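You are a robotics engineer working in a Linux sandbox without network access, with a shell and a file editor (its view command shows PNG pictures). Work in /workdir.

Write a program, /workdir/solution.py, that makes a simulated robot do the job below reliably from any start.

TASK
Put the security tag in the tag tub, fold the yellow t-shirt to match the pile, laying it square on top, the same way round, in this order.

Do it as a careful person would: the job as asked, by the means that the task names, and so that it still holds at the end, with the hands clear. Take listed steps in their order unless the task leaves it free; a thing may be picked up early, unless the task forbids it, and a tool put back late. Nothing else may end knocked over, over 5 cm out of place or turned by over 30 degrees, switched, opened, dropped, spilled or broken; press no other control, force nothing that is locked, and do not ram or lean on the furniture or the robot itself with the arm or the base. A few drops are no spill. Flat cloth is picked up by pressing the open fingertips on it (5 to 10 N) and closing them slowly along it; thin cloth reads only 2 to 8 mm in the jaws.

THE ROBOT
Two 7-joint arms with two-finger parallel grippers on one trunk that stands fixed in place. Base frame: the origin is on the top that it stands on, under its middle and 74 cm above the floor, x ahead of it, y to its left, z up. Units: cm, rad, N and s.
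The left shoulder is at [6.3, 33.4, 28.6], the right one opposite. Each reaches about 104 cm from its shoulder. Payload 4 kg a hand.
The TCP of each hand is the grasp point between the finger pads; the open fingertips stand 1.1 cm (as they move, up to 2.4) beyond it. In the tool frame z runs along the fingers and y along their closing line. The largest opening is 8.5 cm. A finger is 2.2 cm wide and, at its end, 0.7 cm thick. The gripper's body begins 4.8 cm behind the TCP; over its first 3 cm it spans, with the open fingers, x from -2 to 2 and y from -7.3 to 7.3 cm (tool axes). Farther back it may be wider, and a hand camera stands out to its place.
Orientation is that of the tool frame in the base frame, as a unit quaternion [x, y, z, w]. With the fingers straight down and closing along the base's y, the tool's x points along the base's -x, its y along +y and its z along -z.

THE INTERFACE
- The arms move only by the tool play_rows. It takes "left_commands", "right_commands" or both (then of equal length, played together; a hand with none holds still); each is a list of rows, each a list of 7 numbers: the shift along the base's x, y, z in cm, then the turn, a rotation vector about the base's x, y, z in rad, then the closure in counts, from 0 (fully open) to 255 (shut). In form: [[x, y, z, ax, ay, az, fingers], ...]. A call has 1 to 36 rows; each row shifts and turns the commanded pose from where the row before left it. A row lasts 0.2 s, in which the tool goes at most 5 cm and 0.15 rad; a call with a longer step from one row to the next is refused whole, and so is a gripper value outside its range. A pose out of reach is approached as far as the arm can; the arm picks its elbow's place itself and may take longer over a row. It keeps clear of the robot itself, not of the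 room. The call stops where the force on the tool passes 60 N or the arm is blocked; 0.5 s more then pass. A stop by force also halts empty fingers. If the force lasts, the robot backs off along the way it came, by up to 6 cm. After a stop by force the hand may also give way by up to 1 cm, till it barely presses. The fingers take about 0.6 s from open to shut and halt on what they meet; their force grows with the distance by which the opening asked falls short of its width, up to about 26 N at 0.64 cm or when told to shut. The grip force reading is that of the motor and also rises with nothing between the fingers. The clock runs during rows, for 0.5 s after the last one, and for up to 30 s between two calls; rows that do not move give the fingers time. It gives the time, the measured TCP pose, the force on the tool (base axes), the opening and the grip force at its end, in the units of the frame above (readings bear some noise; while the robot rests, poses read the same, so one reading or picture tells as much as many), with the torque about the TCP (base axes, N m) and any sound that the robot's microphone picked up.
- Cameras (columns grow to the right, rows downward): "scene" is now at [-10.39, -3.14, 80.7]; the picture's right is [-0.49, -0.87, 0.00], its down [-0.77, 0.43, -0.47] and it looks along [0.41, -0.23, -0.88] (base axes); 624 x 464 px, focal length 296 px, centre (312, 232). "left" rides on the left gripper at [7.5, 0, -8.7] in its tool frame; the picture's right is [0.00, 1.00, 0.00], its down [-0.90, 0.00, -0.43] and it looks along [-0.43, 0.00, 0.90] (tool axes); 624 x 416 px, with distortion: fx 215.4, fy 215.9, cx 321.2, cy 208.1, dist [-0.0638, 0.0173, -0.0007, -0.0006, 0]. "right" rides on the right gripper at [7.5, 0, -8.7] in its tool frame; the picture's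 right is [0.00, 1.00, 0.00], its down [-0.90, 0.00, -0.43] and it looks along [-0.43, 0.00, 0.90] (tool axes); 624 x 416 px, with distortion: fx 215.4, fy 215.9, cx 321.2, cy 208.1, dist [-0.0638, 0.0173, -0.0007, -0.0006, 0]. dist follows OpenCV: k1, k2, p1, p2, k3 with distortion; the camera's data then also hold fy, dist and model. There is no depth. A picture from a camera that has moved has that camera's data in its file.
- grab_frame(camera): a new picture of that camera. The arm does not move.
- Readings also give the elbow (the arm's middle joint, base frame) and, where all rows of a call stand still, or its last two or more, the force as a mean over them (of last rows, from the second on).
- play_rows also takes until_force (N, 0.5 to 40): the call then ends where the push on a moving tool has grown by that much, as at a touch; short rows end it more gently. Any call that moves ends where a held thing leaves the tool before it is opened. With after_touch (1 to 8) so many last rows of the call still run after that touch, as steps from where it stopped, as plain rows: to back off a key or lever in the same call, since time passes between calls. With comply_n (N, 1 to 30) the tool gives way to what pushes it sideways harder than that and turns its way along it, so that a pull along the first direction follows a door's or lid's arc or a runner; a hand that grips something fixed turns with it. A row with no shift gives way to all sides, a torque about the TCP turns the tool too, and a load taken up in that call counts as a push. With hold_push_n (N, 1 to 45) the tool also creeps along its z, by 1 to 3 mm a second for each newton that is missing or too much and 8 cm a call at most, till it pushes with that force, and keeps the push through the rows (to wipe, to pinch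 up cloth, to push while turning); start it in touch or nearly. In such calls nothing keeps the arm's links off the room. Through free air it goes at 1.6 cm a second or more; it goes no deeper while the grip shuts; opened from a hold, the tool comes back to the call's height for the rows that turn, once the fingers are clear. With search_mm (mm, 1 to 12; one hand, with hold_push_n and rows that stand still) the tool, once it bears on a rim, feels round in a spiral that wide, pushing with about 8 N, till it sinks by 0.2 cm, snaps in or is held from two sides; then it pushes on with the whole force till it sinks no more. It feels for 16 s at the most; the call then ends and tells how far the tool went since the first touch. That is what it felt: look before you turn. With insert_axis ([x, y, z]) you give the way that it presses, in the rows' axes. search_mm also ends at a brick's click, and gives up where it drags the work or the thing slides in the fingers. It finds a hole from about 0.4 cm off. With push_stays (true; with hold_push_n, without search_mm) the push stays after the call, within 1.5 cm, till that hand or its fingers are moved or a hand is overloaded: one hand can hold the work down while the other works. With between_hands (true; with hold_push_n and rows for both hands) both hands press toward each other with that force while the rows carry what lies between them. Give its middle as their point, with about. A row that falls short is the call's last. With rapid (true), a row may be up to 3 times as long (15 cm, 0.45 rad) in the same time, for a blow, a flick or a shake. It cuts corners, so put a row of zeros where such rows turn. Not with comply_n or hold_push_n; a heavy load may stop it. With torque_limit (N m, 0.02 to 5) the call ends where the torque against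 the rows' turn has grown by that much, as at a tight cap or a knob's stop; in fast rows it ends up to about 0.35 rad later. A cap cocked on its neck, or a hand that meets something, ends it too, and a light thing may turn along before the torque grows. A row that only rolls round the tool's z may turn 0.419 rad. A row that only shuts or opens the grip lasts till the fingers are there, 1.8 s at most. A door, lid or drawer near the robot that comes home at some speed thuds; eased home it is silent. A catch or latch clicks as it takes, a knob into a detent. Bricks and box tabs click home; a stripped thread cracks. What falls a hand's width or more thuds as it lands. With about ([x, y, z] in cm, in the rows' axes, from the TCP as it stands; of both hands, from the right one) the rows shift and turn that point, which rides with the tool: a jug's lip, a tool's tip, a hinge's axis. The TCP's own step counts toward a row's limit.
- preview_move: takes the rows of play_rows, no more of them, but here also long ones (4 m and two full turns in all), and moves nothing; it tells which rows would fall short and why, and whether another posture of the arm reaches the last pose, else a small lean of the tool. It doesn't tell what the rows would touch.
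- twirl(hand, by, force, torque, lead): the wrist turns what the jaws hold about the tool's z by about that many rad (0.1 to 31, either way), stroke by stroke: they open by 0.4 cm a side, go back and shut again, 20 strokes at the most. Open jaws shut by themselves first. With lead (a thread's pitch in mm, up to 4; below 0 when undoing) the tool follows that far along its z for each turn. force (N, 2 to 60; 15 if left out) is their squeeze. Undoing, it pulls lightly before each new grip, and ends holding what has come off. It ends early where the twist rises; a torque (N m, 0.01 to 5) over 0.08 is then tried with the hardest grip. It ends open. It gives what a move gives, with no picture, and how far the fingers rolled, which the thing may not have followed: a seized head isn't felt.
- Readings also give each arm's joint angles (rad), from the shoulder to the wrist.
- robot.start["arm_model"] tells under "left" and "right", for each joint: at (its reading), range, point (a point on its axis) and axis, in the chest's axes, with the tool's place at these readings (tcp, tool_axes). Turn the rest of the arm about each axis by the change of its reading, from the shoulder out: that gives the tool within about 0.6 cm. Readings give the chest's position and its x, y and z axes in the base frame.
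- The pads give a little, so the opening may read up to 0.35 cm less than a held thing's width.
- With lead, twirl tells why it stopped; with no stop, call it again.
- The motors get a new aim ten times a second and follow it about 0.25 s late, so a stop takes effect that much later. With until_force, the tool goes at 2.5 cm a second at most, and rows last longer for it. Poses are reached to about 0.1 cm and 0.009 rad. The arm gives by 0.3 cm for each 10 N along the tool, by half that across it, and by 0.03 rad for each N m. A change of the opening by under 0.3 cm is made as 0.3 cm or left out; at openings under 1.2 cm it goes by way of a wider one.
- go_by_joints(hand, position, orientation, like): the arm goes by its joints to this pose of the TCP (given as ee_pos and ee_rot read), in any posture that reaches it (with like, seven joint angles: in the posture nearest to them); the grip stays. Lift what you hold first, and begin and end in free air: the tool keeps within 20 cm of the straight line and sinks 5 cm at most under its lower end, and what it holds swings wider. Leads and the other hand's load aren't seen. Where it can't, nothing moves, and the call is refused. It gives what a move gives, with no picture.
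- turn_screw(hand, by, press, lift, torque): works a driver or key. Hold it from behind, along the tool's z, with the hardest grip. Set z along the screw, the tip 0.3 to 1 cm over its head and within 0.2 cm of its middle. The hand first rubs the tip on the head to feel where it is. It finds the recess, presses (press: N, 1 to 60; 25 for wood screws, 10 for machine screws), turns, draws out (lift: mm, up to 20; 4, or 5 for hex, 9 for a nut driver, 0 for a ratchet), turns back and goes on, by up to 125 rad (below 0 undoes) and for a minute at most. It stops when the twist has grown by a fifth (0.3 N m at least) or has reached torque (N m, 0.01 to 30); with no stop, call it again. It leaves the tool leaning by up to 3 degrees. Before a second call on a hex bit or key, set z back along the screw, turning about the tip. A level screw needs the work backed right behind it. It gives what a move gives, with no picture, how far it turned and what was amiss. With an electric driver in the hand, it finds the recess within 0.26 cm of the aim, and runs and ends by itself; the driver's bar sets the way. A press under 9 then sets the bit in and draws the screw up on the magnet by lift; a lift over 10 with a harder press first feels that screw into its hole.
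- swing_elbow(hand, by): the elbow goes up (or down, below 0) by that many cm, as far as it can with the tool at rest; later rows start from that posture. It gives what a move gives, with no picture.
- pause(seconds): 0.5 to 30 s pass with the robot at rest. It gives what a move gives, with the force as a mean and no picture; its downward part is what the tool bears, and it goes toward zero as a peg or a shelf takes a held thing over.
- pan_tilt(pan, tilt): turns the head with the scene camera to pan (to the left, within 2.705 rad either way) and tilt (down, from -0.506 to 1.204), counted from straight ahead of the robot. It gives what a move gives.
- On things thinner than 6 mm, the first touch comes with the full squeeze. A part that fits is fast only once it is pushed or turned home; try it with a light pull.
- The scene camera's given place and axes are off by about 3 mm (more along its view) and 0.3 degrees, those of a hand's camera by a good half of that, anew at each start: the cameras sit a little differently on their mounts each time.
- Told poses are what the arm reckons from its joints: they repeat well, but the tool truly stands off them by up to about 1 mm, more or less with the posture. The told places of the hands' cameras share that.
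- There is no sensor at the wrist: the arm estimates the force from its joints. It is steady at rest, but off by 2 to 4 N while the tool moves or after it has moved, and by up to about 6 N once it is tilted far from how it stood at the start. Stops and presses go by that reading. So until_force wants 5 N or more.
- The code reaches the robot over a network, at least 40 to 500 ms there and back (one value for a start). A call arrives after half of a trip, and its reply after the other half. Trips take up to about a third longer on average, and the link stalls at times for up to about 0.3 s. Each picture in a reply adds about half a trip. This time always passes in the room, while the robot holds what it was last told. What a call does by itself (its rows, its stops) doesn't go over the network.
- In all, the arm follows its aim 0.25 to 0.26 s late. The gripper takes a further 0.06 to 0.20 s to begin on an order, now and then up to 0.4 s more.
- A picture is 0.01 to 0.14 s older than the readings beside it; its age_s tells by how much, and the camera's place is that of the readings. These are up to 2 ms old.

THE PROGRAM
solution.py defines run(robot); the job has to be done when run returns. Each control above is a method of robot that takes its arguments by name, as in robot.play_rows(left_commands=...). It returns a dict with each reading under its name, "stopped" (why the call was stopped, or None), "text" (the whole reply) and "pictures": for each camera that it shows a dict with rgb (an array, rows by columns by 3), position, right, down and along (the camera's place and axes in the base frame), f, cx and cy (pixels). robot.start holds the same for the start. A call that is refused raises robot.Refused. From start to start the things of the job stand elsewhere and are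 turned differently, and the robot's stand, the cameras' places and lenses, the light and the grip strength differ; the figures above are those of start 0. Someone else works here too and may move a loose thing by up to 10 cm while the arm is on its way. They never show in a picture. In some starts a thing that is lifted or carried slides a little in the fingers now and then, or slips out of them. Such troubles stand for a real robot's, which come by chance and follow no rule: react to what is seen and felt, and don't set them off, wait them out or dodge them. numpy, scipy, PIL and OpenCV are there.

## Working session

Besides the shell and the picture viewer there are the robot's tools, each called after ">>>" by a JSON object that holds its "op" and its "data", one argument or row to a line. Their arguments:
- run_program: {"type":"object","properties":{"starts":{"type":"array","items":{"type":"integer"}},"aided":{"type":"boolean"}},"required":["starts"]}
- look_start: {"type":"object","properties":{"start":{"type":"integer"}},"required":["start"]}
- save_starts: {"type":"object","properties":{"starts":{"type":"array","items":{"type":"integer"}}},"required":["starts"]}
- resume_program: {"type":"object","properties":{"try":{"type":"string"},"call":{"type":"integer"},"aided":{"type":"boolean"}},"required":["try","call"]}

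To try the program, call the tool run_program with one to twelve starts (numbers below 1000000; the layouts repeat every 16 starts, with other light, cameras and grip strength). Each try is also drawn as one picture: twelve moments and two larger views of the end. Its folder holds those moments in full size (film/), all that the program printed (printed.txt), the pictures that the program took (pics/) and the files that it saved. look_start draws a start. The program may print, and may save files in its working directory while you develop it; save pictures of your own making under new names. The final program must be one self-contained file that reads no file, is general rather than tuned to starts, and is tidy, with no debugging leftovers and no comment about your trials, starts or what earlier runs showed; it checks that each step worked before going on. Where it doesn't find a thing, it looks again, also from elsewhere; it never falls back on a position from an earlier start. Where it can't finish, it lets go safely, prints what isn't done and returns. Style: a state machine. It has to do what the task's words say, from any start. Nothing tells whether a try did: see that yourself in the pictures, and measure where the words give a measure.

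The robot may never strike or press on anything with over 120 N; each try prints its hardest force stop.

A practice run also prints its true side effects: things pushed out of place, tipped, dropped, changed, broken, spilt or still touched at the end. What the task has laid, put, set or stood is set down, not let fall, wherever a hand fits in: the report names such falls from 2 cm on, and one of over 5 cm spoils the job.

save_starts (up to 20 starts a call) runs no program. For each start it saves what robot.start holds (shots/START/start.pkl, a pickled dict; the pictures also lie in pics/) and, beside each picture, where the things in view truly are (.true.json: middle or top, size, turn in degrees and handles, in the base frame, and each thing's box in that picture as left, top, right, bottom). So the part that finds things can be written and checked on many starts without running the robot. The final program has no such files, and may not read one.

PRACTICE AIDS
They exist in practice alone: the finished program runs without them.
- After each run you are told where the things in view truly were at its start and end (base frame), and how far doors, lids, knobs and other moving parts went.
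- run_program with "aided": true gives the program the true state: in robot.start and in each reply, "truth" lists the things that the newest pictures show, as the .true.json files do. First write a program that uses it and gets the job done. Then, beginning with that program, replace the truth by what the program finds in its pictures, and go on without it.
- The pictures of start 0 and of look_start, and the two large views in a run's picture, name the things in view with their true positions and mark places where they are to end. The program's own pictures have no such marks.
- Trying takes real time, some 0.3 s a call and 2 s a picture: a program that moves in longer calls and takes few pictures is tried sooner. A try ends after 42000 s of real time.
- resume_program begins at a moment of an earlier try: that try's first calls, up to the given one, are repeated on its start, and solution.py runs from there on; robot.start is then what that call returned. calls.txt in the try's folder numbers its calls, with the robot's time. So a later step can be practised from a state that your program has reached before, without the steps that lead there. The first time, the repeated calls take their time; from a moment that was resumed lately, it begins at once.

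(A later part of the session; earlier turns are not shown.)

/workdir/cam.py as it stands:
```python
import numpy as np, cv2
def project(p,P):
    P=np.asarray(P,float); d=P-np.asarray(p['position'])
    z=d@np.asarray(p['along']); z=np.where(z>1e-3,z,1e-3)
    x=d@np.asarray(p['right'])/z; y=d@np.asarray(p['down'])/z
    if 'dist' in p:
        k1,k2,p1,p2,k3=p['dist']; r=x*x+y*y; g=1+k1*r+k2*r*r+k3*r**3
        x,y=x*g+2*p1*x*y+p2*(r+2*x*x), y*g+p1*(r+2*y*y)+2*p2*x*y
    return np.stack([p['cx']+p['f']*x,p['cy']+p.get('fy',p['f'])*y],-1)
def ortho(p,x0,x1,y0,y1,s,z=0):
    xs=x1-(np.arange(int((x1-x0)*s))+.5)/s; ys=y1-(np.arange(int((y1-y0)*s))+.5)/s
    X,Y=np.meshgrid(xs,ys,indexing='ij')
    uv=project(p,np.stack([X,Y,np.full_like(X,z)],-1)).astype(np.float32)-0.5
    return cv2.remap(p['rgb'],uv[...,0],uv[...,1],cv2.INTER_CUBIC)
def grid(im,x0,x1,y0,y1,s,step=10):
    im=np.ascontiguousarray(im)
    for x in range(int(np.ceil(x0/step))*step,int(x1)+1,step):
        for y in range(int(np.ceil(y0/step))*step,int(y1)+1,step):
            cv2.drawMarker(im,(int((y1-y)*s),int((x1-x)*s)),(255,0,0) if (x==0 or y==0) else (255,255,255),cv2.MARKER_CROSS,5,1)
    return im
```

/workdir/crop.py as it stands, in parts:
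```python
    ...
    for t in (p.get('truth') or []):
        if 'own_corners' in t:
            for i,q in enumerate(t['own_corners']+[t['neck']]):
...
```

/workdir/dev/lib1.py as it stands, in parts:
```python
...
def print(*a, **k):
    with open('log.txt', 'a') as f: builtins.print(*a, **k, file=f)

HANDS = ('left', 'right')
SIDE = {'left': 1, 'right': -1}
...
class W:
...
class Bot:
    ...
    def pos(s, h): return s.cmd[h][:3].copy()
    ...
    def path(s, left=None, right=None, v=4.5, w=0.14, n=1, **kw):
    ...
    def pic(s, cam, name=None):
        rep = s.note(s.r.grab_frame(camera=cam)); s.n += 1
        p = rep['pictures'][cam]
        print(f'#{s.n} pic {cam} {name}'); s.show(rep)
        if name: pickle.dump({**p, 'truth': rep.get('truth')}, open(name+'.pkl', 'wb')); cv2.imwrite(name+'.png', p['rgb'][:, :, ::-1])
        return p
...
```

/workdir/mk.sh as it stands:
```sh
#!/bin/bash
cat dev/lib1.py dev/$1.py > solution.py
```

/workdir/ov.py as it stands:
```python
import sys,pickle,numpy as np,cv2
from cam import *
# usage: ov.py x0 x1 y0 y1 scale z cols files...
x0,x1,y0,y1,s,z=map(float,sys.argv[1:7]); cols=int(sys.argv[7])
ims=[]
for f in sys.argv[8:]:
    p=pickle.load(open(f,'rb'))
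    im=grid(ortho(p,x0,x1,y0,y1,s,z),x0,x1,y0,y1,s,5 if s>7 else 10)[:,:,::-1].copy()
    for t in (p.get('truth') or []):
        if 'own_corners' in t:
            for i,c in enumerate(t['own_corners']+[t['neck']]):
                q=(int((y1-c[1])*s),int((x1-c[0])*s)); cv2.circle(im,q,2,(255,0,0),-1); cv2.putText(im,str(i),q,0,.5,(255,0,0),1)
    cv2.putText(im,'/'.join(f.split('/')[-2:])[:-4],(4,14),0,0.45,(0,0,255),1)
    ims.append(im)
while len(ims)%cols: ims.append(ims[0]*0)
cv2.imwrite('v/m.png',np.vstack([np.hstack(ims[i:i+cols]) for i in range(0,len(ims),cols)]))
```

View /workdir/v/m.png

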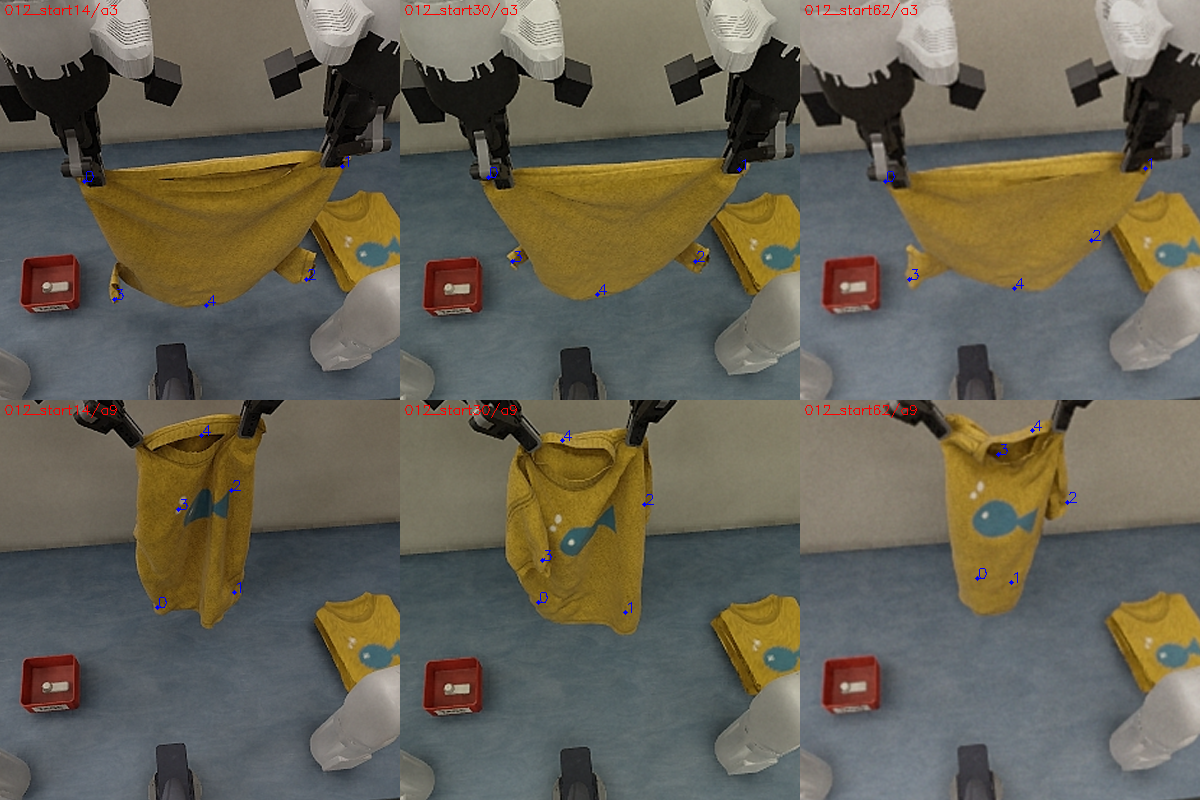

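```bash
cd /workdir; sed -n 15,26p runs/012_start14/calls.txt | cut -c1-150; cat > dev/e9.py <<'E'

def run(robot):
    b = Bot(robot); yc = -7; half = abs(b.pos('left')[1]-b.pos('right')[1])/2
    f = robot.start.get('pictures', {}).get('scene', {}).get('f'); print('half', half, f)
    def both(pts, **kw):
        return b.path(**{h: [W((q[0], yc+SIDE[h]*(q[2] if len(q) > 2 else half), q[1]), yaw=180-90*SIDE[h], lean=(0,0)) for q in pts] for h in HANDS}, **kw)
    V = [([(22,42),(24,40.5),(44,20.5)], 3.0),
         ([(20,41.5),(23,39.5),(28,37.5),(30,33),(44,20.5)], 3.0),
         ([(20,41.5),(22,39.5),(24,36),(30,29),(36,26),(48,22)], 3.0),
         ([(22,42),(24,40.5),(44,20.5)], 1.6)]
    for i, (pts, v) in enumerate(V):
        both(pts, v=v); b.pic('scene', f'c{i}')
        if i < len(V)-1: both([(24,42),(19,44),(19,44)], v=4.5, n=[1,1,3])
E
./mk.sh e9
```

```text
15 57.2 s play_rows
16 61.3 s play_rows
17 65.2 s play_rows
18 65.5 s grab_frame
19 71.7 s play_rows
20 74.8 s play_rows
21 80.9 s play_rows
22 81.1 s grab_frame
23 86.4 s play_rows
24 88.8 s play_rows
25 92.1 s play_rows
26 92.4 s grab_frame
```

>>> {"op": "resume_program", "data": {
  "try": "012_start14",
  "call": 22,
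  "aided": true
}}

```text
start 14: the program ran to its end; ended at 109 s after 11 calls; force stops 0; side effects: kid tee is still touched; picture: runs/013_start14/film.png
truly, at the start (base frame, cm): security tag middle [12.3, 15.7, 1.1], turned 179.0 degrees; tag tub top [24.9, 24.1, 0.4], turned -90.0 degrees; yellow t-shirt middle [19.3, -6.1, 2.8], its own corners (two of the hem, then the upper outer ends) [[24.4, -12.0, 0.2], [15.6, -8.1, 0.1], [25.8, -0.3, 0.1], [24.1, -4.5, 3.6]], the middle of its top edge [23.1, -3.7, 2.9], 22% lying open; tag tub middle [24.9, 24.1, 2.5], turned -90.0 degrees
truly, at the end (base frame, cm): security tag middle [24.7, 23.8, 1.5], turned 90.0 degrees; tag tub top [25.0, 24.2, 0.4], turned -90.0 degrees; yellow t-shirt middle [38.1, -7.7, 5.6], its own corners (two of the hem, then the upper outer ends) [[43.4, 7.9, 21.4], [43.3, -21.5, 20.2], [33.2, -27.4, 0.1], [30.4, 11.3, 0.2]], the middle of its top edge [21.9, -7.8, 0.4], 51% lying open; tag tub middle [25.0, 24.2, 2.5], turned -90.0 degrees; folded yellow t-shirt middle [28.7, -44.5, 5.2], turned -78.0 degrees; folded yellow t-shirt middle [29.3, -44.6, 3.1], turned -77.0 degrees; folded yellow t-shirt middle [29.8, -43.9, 1.0], turned -80.0 degrees
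```

```bash
cd /workdir; ls runs | tail -3
```

```text
012_start60
012_start62
013_start14
```

```bash
cd /workdir; cut -c1-200 runs/013_start14/log.txt; python3 ov.py 14 50 -33 19 9 0.5 2 runs/013_start14/c{0,1,2,3}.pkl
```

```text
     hem [[17.8, 7.8, 45.0], [17.9, -21.6, 43.7]] slv [[17.0, -26.3, 11.6], [17.0, 10.2, 10.5]] neck [16.6, -7.6, 3.4] top 46.0 open 0.12
half 13.23990569718064 309.3
#1 t=84.8 rows=13 real=53 l [44.0, 6.3, 20.5] [90.0, -0.0, 0.0] F[-0.1, -1.1, -0.3] w0.29 r [44.0, -20.3, 20.5] [270.0, 0.0, 0.0] F[0.6, 0.6, -0.8] w0.35
     hem [[43.5, 7.9, 21.3], [43.4, -21.5, 20.2]] slv [[33.8, -25.3, 0.1], [29.8, 9.7, 0.1]] neck [20.4, -7.8, 0.2] top 22.3 open 0.49
#2 pic scene c0
     hem [[43.5, 7.9, 21.4], [43.4, -21.5, 20.2]] slv [[33.8, -25.3, 0.1], [29.8, 9.7, 0.1]] neck [20.4, -7.8, 0.2] top 22.3 open 0.49
#3 t=88.4 rows=12 real=54 l [19.0, 6.3, 44.0] [90.0, -0.0, 0.0] F[1.1, -0.4, 0.3] w0.29 r [19.0, -20.2, 44.0] [270.0, 0.0, 0.0] F[0.4, 0.5, -2.0] w0.35
     hem [[18.5, 7.9, 44.9], [18.4, -21.5, 43.7]] slv [[19.9, -26.2, 10.8], [18.9, 9.7, 10.1]] neck [19.4, -7.7, 3.1] top 45.8 open 0.14
#4 t=92.0 rows=14 real=77 l [43.9, 6.3, 20.5] [90.0, 0.0, 0.0] F[-1.0, -0.6, 1.3] w0.29 r [44.0, -20.2, 20.4] [270.0, 0.0, 0.0] F[-0.5, 0.9, -0.8] w0.35
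     hem [[43.4, 7.9, 21.3], [43.4, -21.5, 20.1]] slv [[32.4, -25.0, 0.1], [29.6, 10.1, 0.1]] neck [19.7, -7.7, 0.2] top 22.3 open 0.51
#5 pic scene c1
#6 t=95.6 rows=12 real=62 l [18.9, 6.3, 44.0] [90.0, -0.0, 0.0] F[0.3, 0.3, 0.1] w0.29 r [18.9, -20.2, 44.0] [270.0, 0.0, 0.0] F[0.6, 0.6, -1.3] w0.35
     hem [[18.4, 7.9, 44.8], [18.4, -21.5, 43.7]] slv [[20.9, -26.4, 10.7], [18.8, 9.7, 10.1]] neck [19.4, -7.7, 3.1] top 45.8 open 0.14
#7 t=99.8 rows=16 real=104 l [48.0, 6.2, 22.0] [90.0, 0.0, 0.0] F[-1.0, 0.8, 0.0] w0.29 r [48.0, -20.2, 21.9] [270.0, 0.0, 0.0] F[-0.1, -0.2, -1.3] w0.35
     hem [[47.4, 7.8, 22.8], [47.4, -21.5, 21.6]] slv [[32.8, -26.5, 0.1], [30.3, 10.3, 0.1]] neck [22.0, -7.7, 0.2] top 23.8 open 0.56
#8 pic scene c2
     hem [[47.4, 7.9, 22.8], [47.3, -21.5, 21.6]] slv [[32.8, -26.5, 0.1], [30.3, 10.3, 0.1]] neck [22.0, -7.7, 0.2] top 23.8 open 0.56
#9 t=103.5 rows=12 real=79 l [18.9, 6.2, 44.0] [90.0, -0.0, 0.0] F[0.8, 0.1, 0.1] w0.29 r [19.0, -20.3, 43.9] [270.0, 0.0, 0.0] F[0.4, 0.5, -0.5] w0.35
     hem [[18.5, 7.8, 44.8], [18.4, -21.5, 43.6]] slv [[23.3, -28.0, 11.2], [19.0, 9.3, 10.0]] neck [19.7, -7.7, 3.0] top 45.8 open 0.14
#10 t=108.9 rows=23 real=120 l [43.9, 6.2, 20.5] [90.0, 0.0, 0.0] F[0.7, -0.6, 0.5] w0.29 r [44.0, -20.3, 20.5] [270.0, 0.0, 0.0] F[-0.4, -0.2, -0.6] w0.35
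     hem [[43.4, 7.9, 21.4], [43.4, -21.6, 20.2]] slv [[33.2, -27.4, 0.1], [30.4, 11.3, 0.2]] neck [21.9, -7.8, 0.4] top 22.3 open 0.51
#11 pic scene c3
     hem [[43.4, 7.9, 21.4], [43.3, -21.5, 20.2]] slv [[33.2, -27.4, 0.1], [30.4, 11.3, 0.2]] neck [21.9, -7.8, 0.4] top 22.3 open 0.51
```

View /workdir/v/m.png

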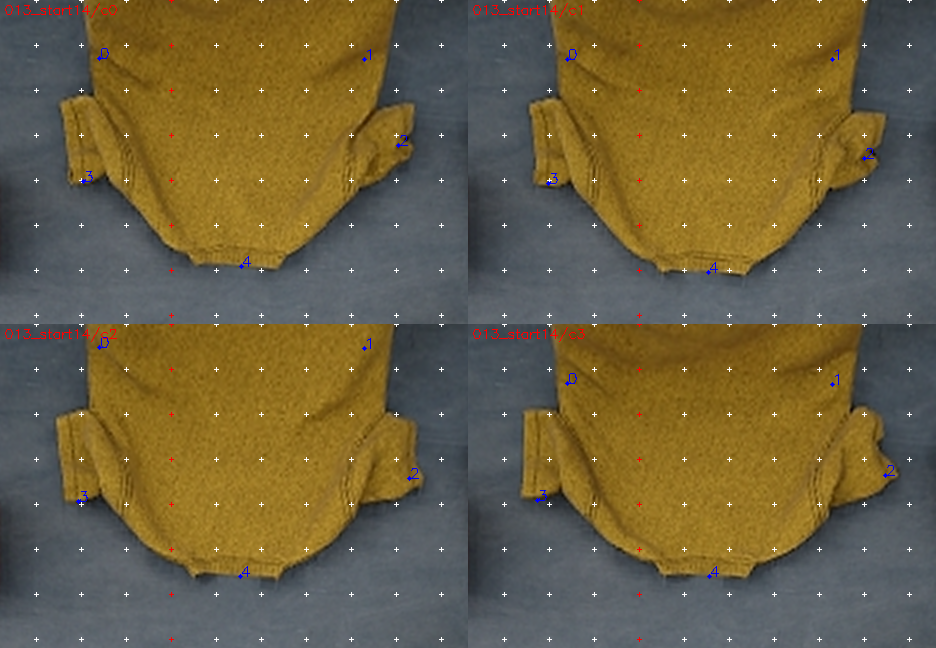

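```bash
cd /workdir; python3 ov.py 15 47 -14 22 6 0.5 6 runs/012_start{12,28,60,108,156,172}/a0.pkl; cp v/m.png v/m1.png; python3 ov.py 15 47 -22 14 6 0.5 6 runs/012_start{14,30,62,110,142,190}/a0.pkl; python3 -c "
import cv2,numpy as np
cv2.imwrite('v/m.png',np.vstack([cv2.imread('v/m1.png'),cv2.imread('v/m.png')]))"; for s in 14 30 62 110 142 190; do grep -A14 -B3 azimuth runs/012_start$s/log.txt | cut -c1-175 | grep -v "^#12\|TEXT" | sed -n '1,4p;6p;10,16p'; echo; done; grep TEXT runs/012_start190/log.txt | head -1 | cut -c1-600
```

```text
     hem [[24.4, -12.0, 0.2], [15.6, -8.1, 0.1]] slv [[24.9, -0.8, 0.2], [24.4, -4.8, 3.8]] neck [23.4, -3.9, 3.0] top 7.9 open 0.21
#10 t=43.5 rows=30 real=337 r [29.0, 8.0, 49.4] [90.0, 4.0, 4.0] F[-1.7, 0.0, -1.9] w0.33
     hem [[23.4, 6.2, 7.8], [26.1, 5.0, 24.2]] slv [[28.4, 8.9, 47.8], [36.2, 10.0, 7.6]] neck [24.3, 11.7, 27.7] top 52.1 open 0.11
azimuth 16.53483785734515
     hem [[25.3, 1.5, 0.2], [29.0, -19.1, 0.2]] slv [[28.3, -20.7, 20.7], [36.1, 3.3, 0.4]] neck [24.5, -12.2, 2.3] top 25.1 open 0.28
#14 t=53.1 rows=9 real=137 l [36.2, 1.7, 0.3] [98.0, 0.0, -0.0] F[-0.3, -0.4, 4.7] w0.4
     hem [[25.3, 1.5, 0.2], [29.0, -19.1, 0.2]] slv [[28.4, -20.7, 20.7], [36.0, 2.8, 0.8]] neck [24.4, -12.2, 2.4] top 25.1 open 0.27
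#15 t=57.2 rows=16 real=192 l [14.4, 12.8, 40.0] [90.0, 0.0, 0.0] F[-0.9, -0.4, -0.7] w0.4 r [14.5, -27.0, 33.5] [90.0, -0.0, 0.0] F[1.1, -0.1, -1.3] w0.33
     hem [[17.0, 6.8, 6.8], [17.0, -22.7, 7.7]] slv [[14.1, -25.2, 31.7], [14.5, 13.9, 40.5]] neck [9.7, -4.5, 26.2] top 41.3 open 0.23
#16 t=61.3 rows=16 real=194 l [40.4, 6.8, 1.6] [90.0, -0.0, -0.0] F[0.0, -0.9, 0.8] w0.4 r [40.5, -20.9, 1.5] [90.0, -0.0, 0.0] F[-0.4, -0.7, -0.1] w0.33
     hem [[16.5, 6.4, 0.3], [17.5, -22.8, 0.2]] slv [[38.8, -21.0, 1.7], [40.4, 7.8, 2.0]] neck [33.0, -4.7, 0.6] top 4.5 open 0.59
#17 t=65.2 rows=11 real=123 l [35.8, 24.8, 22.0] [90.0, -0.0, -0.0] F[0.5, -1.2, 0.1] w3.04 r [35.9, -38.9, 22.0] [90.0, -0.0, 0.0] F[0.7, 0.9, -0.7] w3.08

     hem [[24.4, -12.0, 0.2], [15.6, -8.1, 0.1]] slv [[25.6, -0.8, 0.1], [24.4, -4.7, 3.8]] neck [23.4, -3.8, 3.0] top 7.9 open 0.21
#10 t=36.2 rows=30 real=309 r [29.0, 7.9, 49.5] [90.0, 4.0, 4.0] F[0.1, 0.3, -2.4] w0.29
     hem [[24.7, 5.4, 7.9], [26.7, 4.1, 24.9]] slv [[28.2, 9.0, 48.1], [36.5, 10.5, 8.1]] neck [24.3, 11.4, 28.1] top 52.5 open 0.11
azimuth 23.374164365048205
     hem [[22.9, -0.6, 0.1], [28.5, -17.0, 0.1]] slv [[28.3, -20.7, 20.9], [36.6, 0.3, 0.2]] neck [25.5, -12.1, 2.3] top 25.4 open 0.25
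     hem [[22.9, -0.6, 0.1], [28.5, -17.0, 0.1]] slv [[28.3, -20.6, 21.0], [36.6, 0.3, 0.2]] neck [25.5, -12.1, 2.3] top 25.4 open 0.25
#14 t=45.0 rows=9 real=122 l [36.3, -0.9, 0.2] [77.0, 0.0, -0.0] F[-1.5, -0.4, 2.1] w0.43
     hem [[22.8, -0.6, 0.1], [28.5, -17.0, 0.2]] slv [[28.3, -20.6, 21.0], [36.7, 0.0, 1.9]] neck [25.6, -12.1, 2.3] top 25.4 open 0.24
#15 t=48.8 rows=16 real=175 l [14.5, 13.0, 40.0] [90.0, 0.0, -0.0] F[-0.2, -1.3, -1.3] w0.43 r [14.5, -27.0, 33.5] [90.0, -0.0, 0.0] F[0.3, 0.0, 0.1] w0.29
     hem [[15.9, 7.1, 8.0], [16.3, -21.9, 8.1]] slv [[14.6, -25.2, 31.7], [14.7, 14.0, 41.7]] neck [10.6, -3.9, 26.8] top 42.1 open 0.22
#16 t=52.6 rows=16 real=182 l [40.6, 6.9, 1.6] [90.0, 0.0, -0.0] F[-2.4, -0.7, 0.7] w0.43 r [40.5, -21.0, 1.5] [90.0, 0.0, -0.0] F[-0.5, -1.0, 2.2] w0.29
     hem [[16.6, 5.2, 0.8], [17.4, -22.7, 0.2]] slv [[39.4, -21.1, 1.5], [40.7, 7.9, 3.3]] neck [33.5, -4.1, 0.6] top 4.4 open 0.6

     hem [[24.4, -12.0, 0.2], [15.6, -8.1, 0.1]] slv [[24.9, -0.6, 0.1], [24.4, -4.7, 3.8]] neck [23.4, -3.9, 3.0] top 7.9 open 0.21
#10 t=39.0 rows=30 real=358 r [29.1, 7.9, 49.4] [90.0, 4.0, 4.0] F[1.6, -1.6, -1.0] w0.28
     hem [[23.1, 7.6, 7.2], [26.0, 5.4, 24.0]] slv [[28.4, 9.3, 48.2], [36.2, 10.3, 7.6]] neck [24.0, 11.9, 28.1] top 52.1 open 0.11
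azimuth 11.645974248483224
     hem [[22.4, 6.4, 0.2], [29.6, -18.7, 0.2]] slv [[28.3, -20.3, 21.1], [36.4, 0.2, 0.4]] neck [27.3, -11.0, 2.6] top 25.0 open 0.26
     hem [[22.4, 6.4, 0.2], [29.6, -18.7, 0.2]] slv [[28.3, -20.3, 21.1], [36.4, 0.2, 0.4]] neck [27.3, -11.0, 2.7] top 25.0 open 0.26
#14 t=48.0 rows=9 real=140 l [36.0, -1.1, 0.2] [65.0, 0.0, -0.0] F[-1.0, -0.6, 4.2] w0.35
     hem [[22.4, 6.4, 0.2], [29.6, -18.7, 0.2]] slv [[28.3, -20.3, 21.1], [36.6, 0.0, 1.4]] neck [27.4, -11.0, 2.6] top 25.0 open 0.25
#15 t=51.8 rows=16 real=182 l [14.6, 12.9, 39.9] [90.0, -0.0, 0.0] F[-2.1, 0.4, 1.1] w0.35 r [14.6, -27.1, 33.4] [90.0, -0.0, 0.0] F[2.4, -1.2, -0.3] w0.28
     hem [[14.3, 7.5, 7.1], [16.4, -21.7, 7.4]] slv [[14.3, -24.7, 32.0], [14.7, 14.1, 41.1]] neck [10.5, -4.1, 26.6] top 41.7 open 0.21
#16 t=55.8 rows=16 real=190 l [40.6, 6.9, 1.5] [90.0, 0.0, -0.0] F[-0.7, -1.0, 0.1] w0.35 r [40.5, -21.1, 1.4] [90.0, -0.0, 0.0] F[1.7, -1.2, 1.0] w0.28
     hem [[15.6, 6.8, 0.2], [18.2, -22.0, 0.2]] slv [[39.3, -19.0, 2.2], [40.7, 8.2, 2.7]] neck [33.0, -4.3, 0.6] top 4.1 open 0.6

     hem [[24.4, -12.0, 0.2], [15.6, -8.1, 0.1]] slv [[25.4, -0.8, 0.1], [24.4, -4.8, 3.8]] neck [23.4, -3.9, 3.0] top 7.9 open 0.21
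#10 t=38.8 rows=30 real=341 r [29.1, 7.9, 49.5] [90.0, 4.0, 4.0] F[1.7, -0.4, 0.3] w0.22
     hem [[22.9, 7.7, 8.0], [25.7, 5.1, 24.4]] slv [[28.1, 8.7, 47.9], [36.1, 10.4, 7.7]] neck [24.3, 11.7, 27.9] top 52.2 open 0.11
azimuth 11.560130794217764
     hem [[21.6, -1.4, 0.2], [29.2, -18.0, 0.5]] slv [[28.2, -20.9, 20.8], [34.5, 1.4, 0.1]] neck [23.9, -11.3, 3.0] top 25.2 open 0.26
#14 t=49.0 rows=9 real=150 l [34.9, 0.1, 0.2] [108.0, 0.0, -0.0] F[-0.4, -2.2, 3.9] w0.33
     hem [[21.6, -1.5, 0.2], [29.2, -18.0, 0.5]] slv [[28.2, -20.8, 20.8], [34.6, 1.0, 1.5]] neck [23.9, -11.4, 3.0] top 25.2 open 0.25
#15 t=53.0 rows=16 real=181 l [14.3, 13.0, 39.9] [90.0, -0.0, -0.0] F[-0.4, -0.2, -1.5] w0.33 r [14.6, -27.1, 33.6] [90.0, 0.0, 0.0] F[1.5, 1.5, -0.5] w0.22
     hem [[15.6, 7.0, 7.0], [17.0, -22.5, 7.8]] slv [[14.0, -24.9, 31.7], [14.4, 13.8, 41.2]] neck [9.8, -4.3, 26.8] top 41.7 open 0.22
#16 t=57.0 rows=16 real=178 l [40.3, 7.0, 1.4] [90.0, 0.0, 0.0] F[-0.9, 0.2, 1.1] w0.33 r [40.5, -21.1, 1.5] [90.0, -0.0, -0.0] F[-0.2, 0.4, 2.3] w0.22
     hem [[16.4, 4.5, 0.6], [17.7, -22.4, 0.4]] slv [[38.4, -20.5, 2.6], [40.4, 7.8, 2.7]] neck [33.1, -4.4, 0.6] top 4.7 open 0.59
#17 t=60.8 rows=11 real=132 l [35.8, 25.0, 21.9] [90.0, -0.0, 0.0] F[0.4, -1.6, -0.6] w3.03 r [36.2, -39.0, 22.0] [90.0, 0.0, 0.0] F[0.4, 0.7, -0.7] w3.03

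     hem [[24.4, -12.0, 0.2], [15.6, -8.1, 0.1]] slv [[25.9, -0.9, 0.1], [24.4, -4.8, 3.8]] neck [23.5, -3.9, 3.0] top 7.9 open 0.21
#10 t=45.3 rows=30 real=315 r [29.1, 7.9, 49.5] [90.0, 4.0, 4.0] F[2.3, -0.6, -1.2] w0.32
     hem [[22.9, 7.1, 7.8], [25.8, 4.5, 24.4]] slv [[28.3, 7.3, 48.2], [36.0, 8.5, 7.8]] neck [25.1, 13.2, 27.8] top 52.2 open 0.11
azimuth 6.100059960321658
     hem [[20.6, 2.9, 0.3], [29.5, -18.8, 0.2]] slv [[28.5, -22.5, 20.8], [35.1, -0.7, 0.3]] neck [27.3, -10.2, 3.0] top 25.2 open 0.25
     hem [[20.6, 2.9, 0.4], [29.5, -18.8, 0.2]] slv [[28.5, -22.4, 20.9], [35.1, -0.7, 0.3]] neck [27.3, -10.1, 3.1] top 25.2 open 0.25
#14 t=55.4 rows=9 real=155 l [34.5, -2.2, 0.4] [62.0, -0.0, -0.0] F[-2.7, 0.3, 11.3] w0.4
     hem [[23.2, 4.1, 0.6], [29.5, -18.8, 0.2]] slv [[28.5, -22.4, 20.9], [34.5, -2.1, 1.4]] neck [28.0, -10.7, 2.6] top 25.2 open 0.24
#15 t=59.3 rows=16 real=192 l [14.5, 12.8, 39.9] [90.0, -0.0, -0.0] F[-0.6, -2.6, -1.1] w0.36 r [14.6, -27.0, 33.5] [90.0, -0.0, 0.0] F[0.3, 1.6, -0.1] w0.32
     hem [[10.1, 16.6, 26.4], [13.3, -7.9, 15.5]] slv [[14.1, -25.7, 29.1], [14.5, 12.8, 40.9]] neck [11.8, -1.7, 34.7] top 41.1 open 0.2
#16 t=63.3 rows=16 real=199 l [40.5, 6.8, 1.4] [90.0, -0.0, -0.0] F[-0.9, -0.1, 2.5] w0.36 r [40.6, -21.0, 1.5] [90.0, -0.0, 0.0] F[0.1, 1.1, 2.3] w0.32
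     hem [[35.1, 15.3, 0.2], [27.6, -8.0, 1.2]] slv [[39.9, -23.8, 2.0], [40.4, 6.9, 2.4]] neck [37.5, -1.9, 3.4] top 6.0 open 0.29

     hem [[24.4, -12.0, 0.2], [15.6, -8.1, 0.1]] slv [[26.5, -1.2, 0.1], [24.4, -4.8, 3.8]] neck [23.4, -3.9, 3.0] top 7.9 open 0.22
#10 t=38.5 rows=30 real=304 r [29.1, 8.0, 49.5] [90.0, 4.0, 4.0] F[0.0, -0.9, -1.1] w0.33
     hem [[25.6, 4.7, 8.0], [27.3, 3.4, 24.6]] slv [[30.3, 6.1, 46.9], [36.1, 10.4, 7.6]] neck [24.7, 11.6, 27.7] top 52.2 open 0.1
azimuth 28.495638618244985
     hem [[27.7, 0.8, 0.2], [29.6, -18.4, 0.3]] slv [[30.3, -23.7, 19.7], [36.0, 3.7, 0.4]] neck [24.7, -12.1, 2.4] top 25.2 open 0.29
     hem [[27.7, 0.8, 0.2], [29.6, -18.4, 0.3]] slv [[30.3, -23.6, 19.7], [36.0, 3.7, 0.4]] neck [24.7, -12.1, 2.4] top 25.2 open 0.29
#14 t=45.8 rows=10 real=39 l [36.5, 4.6, 8.7] [110.0, -0.0, -0.0] F[-1.4, 0.5, 0.7] w5.12 ERR8.9
     hem [[27.7, 0.8, 0.2], [29.6, -18.4, 0.3]] slv [[30.4, -23.6, 19.7], [36.0, 3.7, 0.4]] neck [24.7, -12.1, 2.4] top 25.2 open 0.29
#15 t=49.2 rows=14 real=158 l [14.6, 13.1, 40.0] [90.0, 0.0, 0.0] F[-1.1, 0.2, 0.0] w0.0 r [14.6, -27.0, 33.4] [90.0, 0.0, -0.0] F[2.1, 0.2, 0.3] w0.33
     hem [[21.4, -17.4, 0.2], [9.4, -26.8, 8.3]] slv [[14.3, -29.0, 30.4], [27.8, -25.6, 0.3]] neck [14.2, -19.6, 11.5] top 36.1 open 0.16
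#16 t=53.2 rows=16 real=183 l [40.5, 7.0, 1.5] [90.0, 0.0, 0.0] F[-1.2, -0.3, -0.5] w0.0 r [40.6, -21.0, 1.4] [90.0, 0.0, 0.0] F[-1.1, -0.5, 0.8] w0.33

TEXT t: 45.0 | left_ee_pos: [36.39, 4.58, 11.34] | left_ee_rot: [0.817, -0.577, 0.0, 0.003] | left_force: [-1.4, 0.7, 1.2] | left_ft_torque: [-0.24, -0.12, 0.12] | left_grip_width: 5.12 | left_finger_force: 0.1 | left_joint angles: [3.06, -1.117, 1.614, 1.923, 1.152, 1.379, -0.56] | left_elbow: [43.49, 34.9, 47.6] | left hand out of reach, approached as far as the arm can: row 8 (row 8: joint 1 at its end (1 is at the shoulder); short by 2.5 cm and 0.035 rad) | right_ee_pos: [29.11, -21.99, 24.9] | right_ee_rot: [-0.707, 
```

View /workdir/v/m.png

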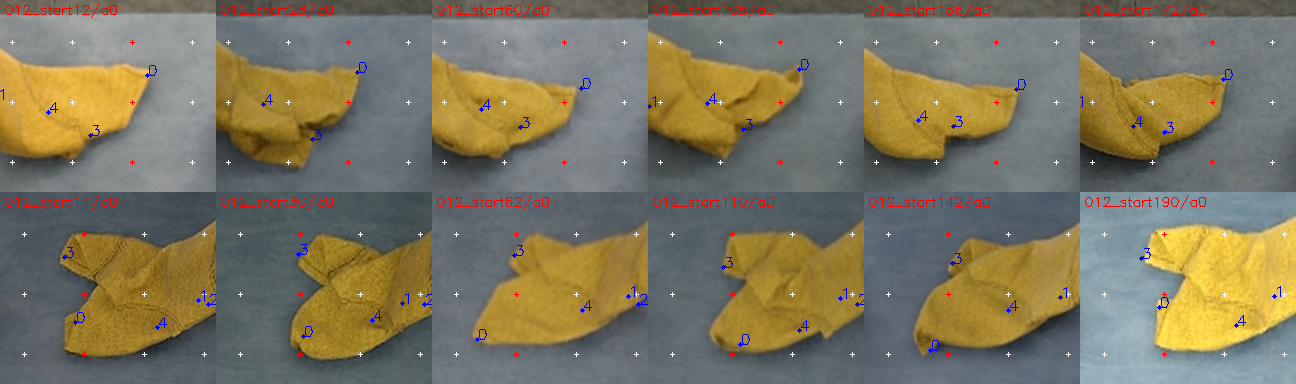

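```bash
cd /workdir; python3 - <<'E'
import pickle,numpy as np
np.set_printoptions(precision=2,suppress=True,linewidth=200)
s=pickle.load(open('shots/0/start.pkl','rb'))
for h in ('left','right'):
    m=s['arm_model'][h]
    print(h, {k:v for k,v in m.items() if k!='joints'} if isinstance(m,dict) else type(m))
    for j in m.get('joints',[]): print('  ',j)
for k in range(16):
    s=pickle.load(open(f'shots/{k}/start.pkl','rb'))
    print(k, s['left_ee_pos'], s['left_joint angles'], s['right_ee_pos'], s['right_joint angles'], s['head pan, tilt'])
print([k for k in s])
E
grep -h TEXT runs/012_start{156,172}/log.txt | cut -c1-100 | head -3; grep -h "TEXT" runs/012_*/log.txt | grep -o "left_joint angles[^|]*| left_elbow[^|]*|[^|]*" | head -20; cat runs/012_start156/pics/016_scene.json 2>/dev/null | head -c 600; cat runs/012_start156/printed.txt | head
```

```text
left {'at': [0.63635, 0.57334, -0.20804, 0.89099, 0.11327, 1.68634, 2.34276], 'range': [[-3.05433, 3.05433], [-2.19911, 2.19911], [-3.05433, 3.05433], [0.03491, 2.53073], [-3.05433, 3.05433], [-2.04204, 2.04204], [-3.05433, 3.05433]], 'point': [[6.0, 33.0, -12.83], [6.32, 33.43, 0.0], [15.88, 27.16, 17.68], [24.59, 19.95, 35.42], [38.57, 4.67, 37.9], [45.9, -2.88, 39.12], [45.89, -2.89, 22.38]], 'axis': [[0.0, 0.0, -1.0], [0.5943, 0.8042, 0.0], [0.4362, -0.3224, 0.8401], [0.7211, 0.6837, -0.112], [0.6929, -0.7118, 0.1155], [0.7165, 0.6975, 0.0002], [0.0003, 0.0, -1.0]], 'slides': [False, False, False, False, False, False, False], 'tcp': [45.9, -2.89, 8.17], 'tool_axes': [[-1.0, -0.0001, -0.0003], [-0.0001, 1.0, 0.0], [0.0003, 0.0, -1.0]]}
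right {'at': [-0.05707, 0.10961, 0.58329, 1.56172, -0.06039, 1.49138, -2.50245], 'range': [[-3.05433, 3.05433], [-2.19911, 2.19911], [-3.05433, 3.05433], [0.03491, 2.53073], [-3.05433, 3.05433], [-2.04204, 2.04204], [-3.05433, 3.05433]], 'point': [[6.0, -33.0, -12.83], [5.97, -33.54, 0.0], [8.23, -34.3, 20.92], [10.9, -33.92, 41.79], [27.91, -45.86, 40.04], [36.37, -52.17, 39.17], [36.35, -52.13, 22.42]], 'axis': [[0.0, 0.0, 1.0], [0.0571, 0.9984, 0.0], [-0.1091, 0.0062, -0.994], [0.5942, 0.8021, -0.0602], [-0.7978, 0.5973, 0.0821], [0.5993, 0.8005, 0.0], [0.0022, -0.0016, 1.0]], 'slides': [False, False, False, False, False, False, False], 'tcp': [36.32, -52.11, 8.22], 'tool_axes': [[-1.0, 0.0034, 0.0023], [0.0034, 1.0, 0.0016], [-0.0022, 0.0016, -1.0]]}
0 [45.92, -2.89, 36.75] [0.637, 0.572, -0.208, 0.89, 0.113, 1.686, 2.342] [36.34, -52.12, 36.81] [-0.058, 0.11, 0.583, 1.562, -0.061, 1.491, -2.503] [-0.51, 1.082]
1 [45.19, 8.35, 28.6] [0.246, 0.435, -0.48, 1.424, 0.201, 1.333, 2.405] [35.6, -29.09, 35.91] [1.953, -0.55, 1.154, 1.749, 0.499, 1.628, 2.313] [-0.15, 1.138]
2 [40.67, 45.75, 29.66] [0.503, 0.243, 1.077, 1.735, -0.222, 1.295, -2.519] [37.48, 2.99, 32.86] [0.84, 0.407, -0.014, 1.274, 0.005, 1.461, 2.288] [-0.183, 1.101]
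3 [44.38, 31.37, 30.6] [-0.855, 0.525, -1.398, 1.62, 0.524, 1.44, 2.552] [45.58, -5.84, 25.9] [0.353, 0.478, -0.387, 1.429, 0.182, 1.271, 2.386] [0.311, 1.201]
4 [39.9, 22.9, 30.38] [2.372, -0.723, 1.328, 1.765, 0.696, 1.581, 2.032] [43.39, -15.28, 30.19] [-0.093, 0.351, -0.745, 1.546, 0.243, 1.339, 2.463] [0.131, 1.201]
5 [42.43, 17.62, 31.05] [-0.112, 0.283, -0.67, 1.583, 0.178, 1.339, 2.562] [40.63, -21.66, 34.36] [-0.623, 0.353, -1.29, 1.576, 0.342, 1.47, 2.454] [0.337, 1.201]
6 [47.33, 26.71, 26.77] [-0.145, 0.328, -0.398, 1.621, 0.134, 1.218, 2.862] [41.8, -19.27, 32.83] [-0.295, 0.274, -0.857, 1.571, 0.208, 1.389, 2.56] [0.108, 1.126]
7 [45.07, 9.08, 27.04] [0.229, 0.433, -0.48, 1.48, 0.202, 1.278, 2.412] [51.2, -36.06, 27.36] [0.602, 0.517, 1.072, 1.529, -0.459, 1.368, -2.635] [-0.375, 1.201]
8 [43.15, 15.82, 36.27] [0.005, 0.281, -0.585, 1.398, 0.155, 1.508, 2.559] [42.32, -18.05, 31.23] [-0.323, 0.347, -0.983, 1.583, 0.295, 1.367, 2.452] [0.145, 1.201]
9 [43.52, 32.5, 26.66] [-0.904, 0.613, -1.468, 1.738, 0.627, 1.375, 2.464] [36.74, -8.15, 34.25] [0.447, 0.216, -0.291, 1.508, 0.063, 1.426, 2.402] [0.255, 1.199]
10 [46.0, -0.6, 36.75] [0.595, 0.531, -0.204, 0.963, 0.103, 1.656, 2.377] [45.68, -56.23, 29.78] [-0.164, 0.396, 0.553, 1.438, -0.208, 1.365, -2.417] [-0.782, 1.169]
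11 [38.88, 24.52, 31.75] [-0.059, 0.098, -0.339, 1.73, 0.033, 1.319, 2.854] [37.31, -4.83, 29.67] [0.616, 0.291, -0.154, 1.55, 0.045, 1.304, 2.367] [-0.213, 1.201]
12 [45.44, 6.79, 36.77] [0.391, 0.408, -0.321, 1.169, 0.126, 1.581, 2.457] [46.04, -45.25, 34.04] [0.499, 0.405, 1.199, 1.478, -0.377, 1.513, -2.447] [-0.384, 1.087]
13 [43.52, 14.83, 33.8] [-0.082, 0.34, -0.756, 1.443, 0.232, 1.449, 2.468] [46.16, -28.7, 28.08] [-0.74, 0.689, -1.487, 1.62, 0.689, 1.48, 2.342] [-0.251, 1.072]
14 [43.53, 32.64, 29.4] [-0.918, 0.534, -1.428, 1.676, 0.536, 1.405, 2.557] [37.38, -4.17, 34.23] [0.635, 0.281, -0.143, 1.417, 0.04, 1.447, 2.363] [0.178, 1.147]
15 [44.0, 13.45, 27.07] [0.122, 0.36, -0.489, 1.585, 0.175, 1.241, 2.499] [48.66, -24.15, 30.52] [-0.48, 0.531, -1.121, 1.463, 0.478, 1.443, 2.496] [0.244, 1.021]
['stopped', 'text', 't', 'left_ee_pos', 'left_ee_rot', 'left_force', 'left_ft_torque', 'left_grip_width', 'left_finger_force', 'left_joint angles', 'left_elbow', 'right_ee_pos', 'right_ee_rot', 'right_force', 'right_ft_torque', 'right_grip_width', 'right_finger_force', 'right_joint angles', 'right_elbow', 'chest position', 'chest axes', 'head pan, tilt', 'pictures', 'arm_model']
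TEXT t: 25.9 | left_ee_pos: [9.16, 55.43, 12.45] | left_ee_rot: [0.983, 0.096, 0.155, 0.03] | left_f
TEXT t: 57.2 | left_ee_pos: [29.03, 27.11, 24.9] | left_ee_rot: [0.708, 0.706, 0.002, -0.001] | left
TEXT t: 58.6 | left_ee_pos: [29.03, 27.12, 24.9] | left_ee_rot: [0.708, 0.706, 0.002, -0.001] | left
left_joint angles: [0.436, 0.218, 0.536, 1.471, -0.112, 1.482, -1.471] | left_elbow: [14.8, 29.6, 69.6] | right_ee_pos: [45.61, -8.01, 41.27] 
left_joint angles: [1.243, 0.909, -0.091, 0.935, -0.335, 1.058, 0.199] | left_elbow: [17.22, 1.8, 54.5] | left hand out of reach, approached as far as the arm can: row 1 (row 1: the arm would meet the other arm; short by 1.0 cm and 0.052 rad) 
left_joint angles: [1.11, 0.913, -0.396, 1.007, -0.061, 0.935, 0.086] | left_elbow: [21.31, 3.6, 54.49] | left hand out of reach, approached as far as the arm can: row 1 (row 1: the arm would meet the other arm; short by 0.8 cm and 0.035 rad) 
left_joint angles: [0.246, -0.628, 1.731, 2.454, 0.51, 0.653, 0.902] | left_elbow: [-17.2, 40.09, 63.01] | right_ee_pos: [22.82, -21.52, 22.47] 
left_joint angles: [0.527, -0.108, 0.251, 2.157, 0.035, 1.089, -1.862] | left_elbow: [2.49, 35.69, 70.38] | right_ee_pos: [31.11, -4.85, 16.07] 
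left_joint angles: [0.527, -0.108, 0.251, 2.157, 0.035, 1.089, -1.862] | left_elbow: [2.49, 35.69, 70.38] | right_ee_pos: [31.24, -4.81, 16.04] 
left_joint angles: [0.333, 0.239, 0.417, 1.435, -0.093, 1.489, -1.489] | left_elbow: [15.8, 30.19, 69.4] | right_ee_pos: [46.31, -7.91, 41.62] 
left_joint angles: [0.497, 0.101, 0.339, 2.473, -0.017, 0.668, -1.712] | left_elbow: [10.21, 31.38, 70.41] | right_ee_pos: [24.2, -5.97, 17.88] 
left_joint angles: [0.456, -0.105, 0.183, 2.155, 0.024, 1.089, -1.855] | left_elbow: [2.39, 35.39, 70.4] | right_ee_pos: [30.63, -4.95, 16.57] 
left_joint angles: [0.456, -0.105, 0.183, 2.155, 0.023, 1.089, -1.855] | left_elbow: [2.39, 35.39, 70.4] | right_ee_pos: [30.75, -4.92, 16.56] 
left_joint angles: [0.387, 0.096, 0.22, 2.468, -0.005, 0.674, -1.731] | left_elbow: [10.01, 31.9, 70.51] | right_ee_pos: [24.13, -6.21, 18.07] 
left_joint angles: [3.06, -1.117, 1.614, 1.923, 1.152, 1.379, -0.56] | left_elbow: [43.49, 34.9, 47.6] | left hand out of reach, approached as far as the arm can: row 8 (row 8: joint 1 at its end (1 is at the shoulder); short by 2.5 cm and 0.035 rad) 
left_joint angles: [3.061, -1.15, 1.587, 1.922, 1.176, 1.412, -0.576] | left_elbow: [44.11, 34.91, 46.4] | left hand out of reach, approached as far as the arm can: row 1 (row 1: joint 1 at its end (1 is at the shoulder); short by 2.9 cm and 0.0 rad) 
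```

```bash
cd /workdir; ls runs/002_start14 runs/006_start1 runs/008_start14 | head -80; python3 - <<'E'
import pickle,json,glob,numpy as np,cv2
from cam import *
ims=[]
for k in range(16):
    s=pickle.load(open(f'shots/{k}/start.pkl','rb')); p=s['pictures']['scene']
    T={t['name']:t for f in glob.glob(f'shots/{k}/pics/*.true.json') for t in json.load(open(f))['things']}
    t=T['yellow t-shirt']; c=t['centre']; own=np.array(t['own_corners'])
    a=np.degrees(np.arctan2(*(own[2]-own[0])[1::-1]))
    im=ortho(p,c[0]-16,c[0]+16,c[1]-16,c[1]+16,7,1.0)[:,:,::-1].copy()
    for i,q in enumerate(own): cv2.putText(im,str(i),(int((c[1]+16-q[1])*7),int((c[0]+16-q[0])*7)),0,.4,(255,0,0),1)
    cv2.putText(im,f'{k} {c[0]:.0f},{c[1]:.0f} a{a:.0f}',(2,12),0,.45,(0,0,255),1); ims.append(im)
cv2.imwrite('v/m.png',np.vstack([np.hstack(ims[i:i+6]+[ims[0]*0]*(6-len(ims[i:i+6]))) for i in range(0,16,6)]))
E
```

```text
runs/002_start14:
a1.pkl
a1.png
a2.pkl
a2.png
a3.pkl
a3.png
a4.pkl
a4.png
a5.pkl
a5.png
a6.pkl
a6.png
calls.txt
film
film.png
pics
printed.txt
solution.py

runs/006_start1:
calls.txt
film
film.png
pics
pile.pkl
pile.png
printed.txt
shirt.pkl
shirt.png
solution.py
tag.pkl
tag.png
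tag2.pkl
tag2.png
tag3.pkl
tag3.png
tub.pkl
tub.png

runs/008_start14:
a0.pkl
a0.png
a1.pkl
a1.png
a2.pkl
a2.png
a3.pkl
a3.png
calls.txt
film
film.png
log.txt
pics
printed.txt
solution.pyTraceback (most recent call last):
  File "<stdin>", line 12, in <module>
    return _nx.concatenate(arrs, 1, dtype=dtype, casting=casting)
           ~~~~~~~~~~~~~~~^^^^^^^^^^^^^^^^^^^^^^^^^^^^^^^^^^^^^^^
ValueError: all the input array dimensions except for the concatenation axis must match exactly, but along dimension 0, the array at index 0 has size 224 and the array at index 5 has size 223
```

View /workdir/v/m.png

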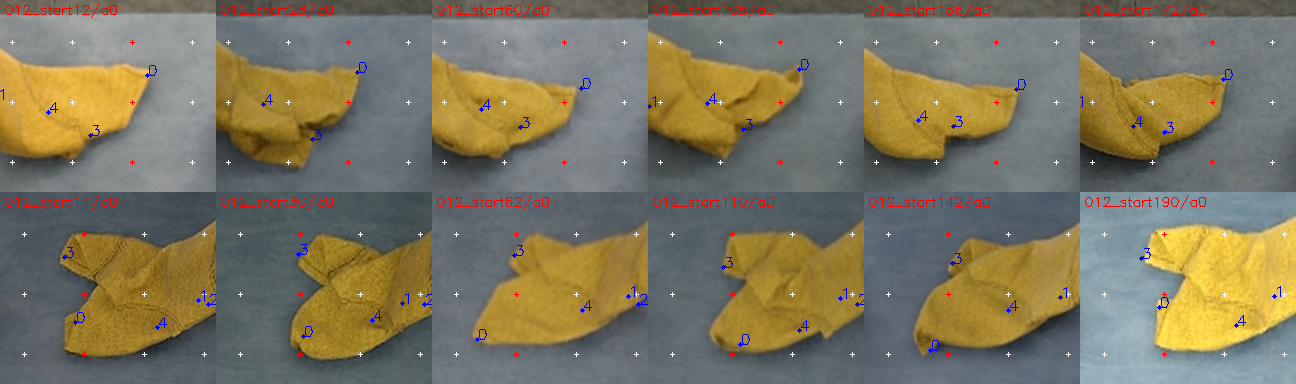

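```bash
cd /workdir; sed -i 's/np.arange(int((x1-x0)\*s))/np.arange(round((x1-x0)*s))/; s/np.arange(int((y1-y0)\*s))/np.arange(round((y1-y0)*s))/' cam.py; python3 - <<'E'
import pickle,json,glob,numpy as np,cv2
from cam import *
ims=[]
for k in range(16):
    s=pickle.load(open(f'shots/{k}/start.pkl','rb')); p=s['pictures']['scene']
    T={t['name']:t for f in glob.glob(f'shots/{k}/pics/*.true.json') for t in json.load(open(f))['things']}
    t=T['yellow t-shirt']; c=t['centre']; own=np.array(t['own_corners'])
    a=np.degrees(np.arctan2(*(own[2]-own[0])[1::-1]))
    im=ortho(p,c[0]-16,c[0]+16,c[1]-16,c[1]+16,7,1.0)[:,:,::-1].copy()
    for i,q in enumerate(own): cv2.putText(im,str(i),(int((c[1]+16-q[1])*7),int((c[0]+16-q[0])*7)),0,.4,(255,0,0),1)
    q=own[2,:2]+2.43*np.array([np.cos(np.radians(a-12.4)),np.sin(np.radians(a-12.4))]); cv2.circle(im,(int((c[1]+16-q[1])*7),int((c[0]+16-q[0])*7)),2,(0,0,255),-1)
    cv2.putText(im,f'{k} {c[0]:.0f},{c[1]:.0f} a{a:.0f}',(2,12),0,.45,(0,0,255),1); ims.append(im)
cv2.imwrite('v/m.png',np.vstack([np.hstack(ims[i:i+6]+[ims[0]*0]*(6-len(ims[i:i+6]))) for i in range(0,16,6)]))
E
```

```text
(no output)
```

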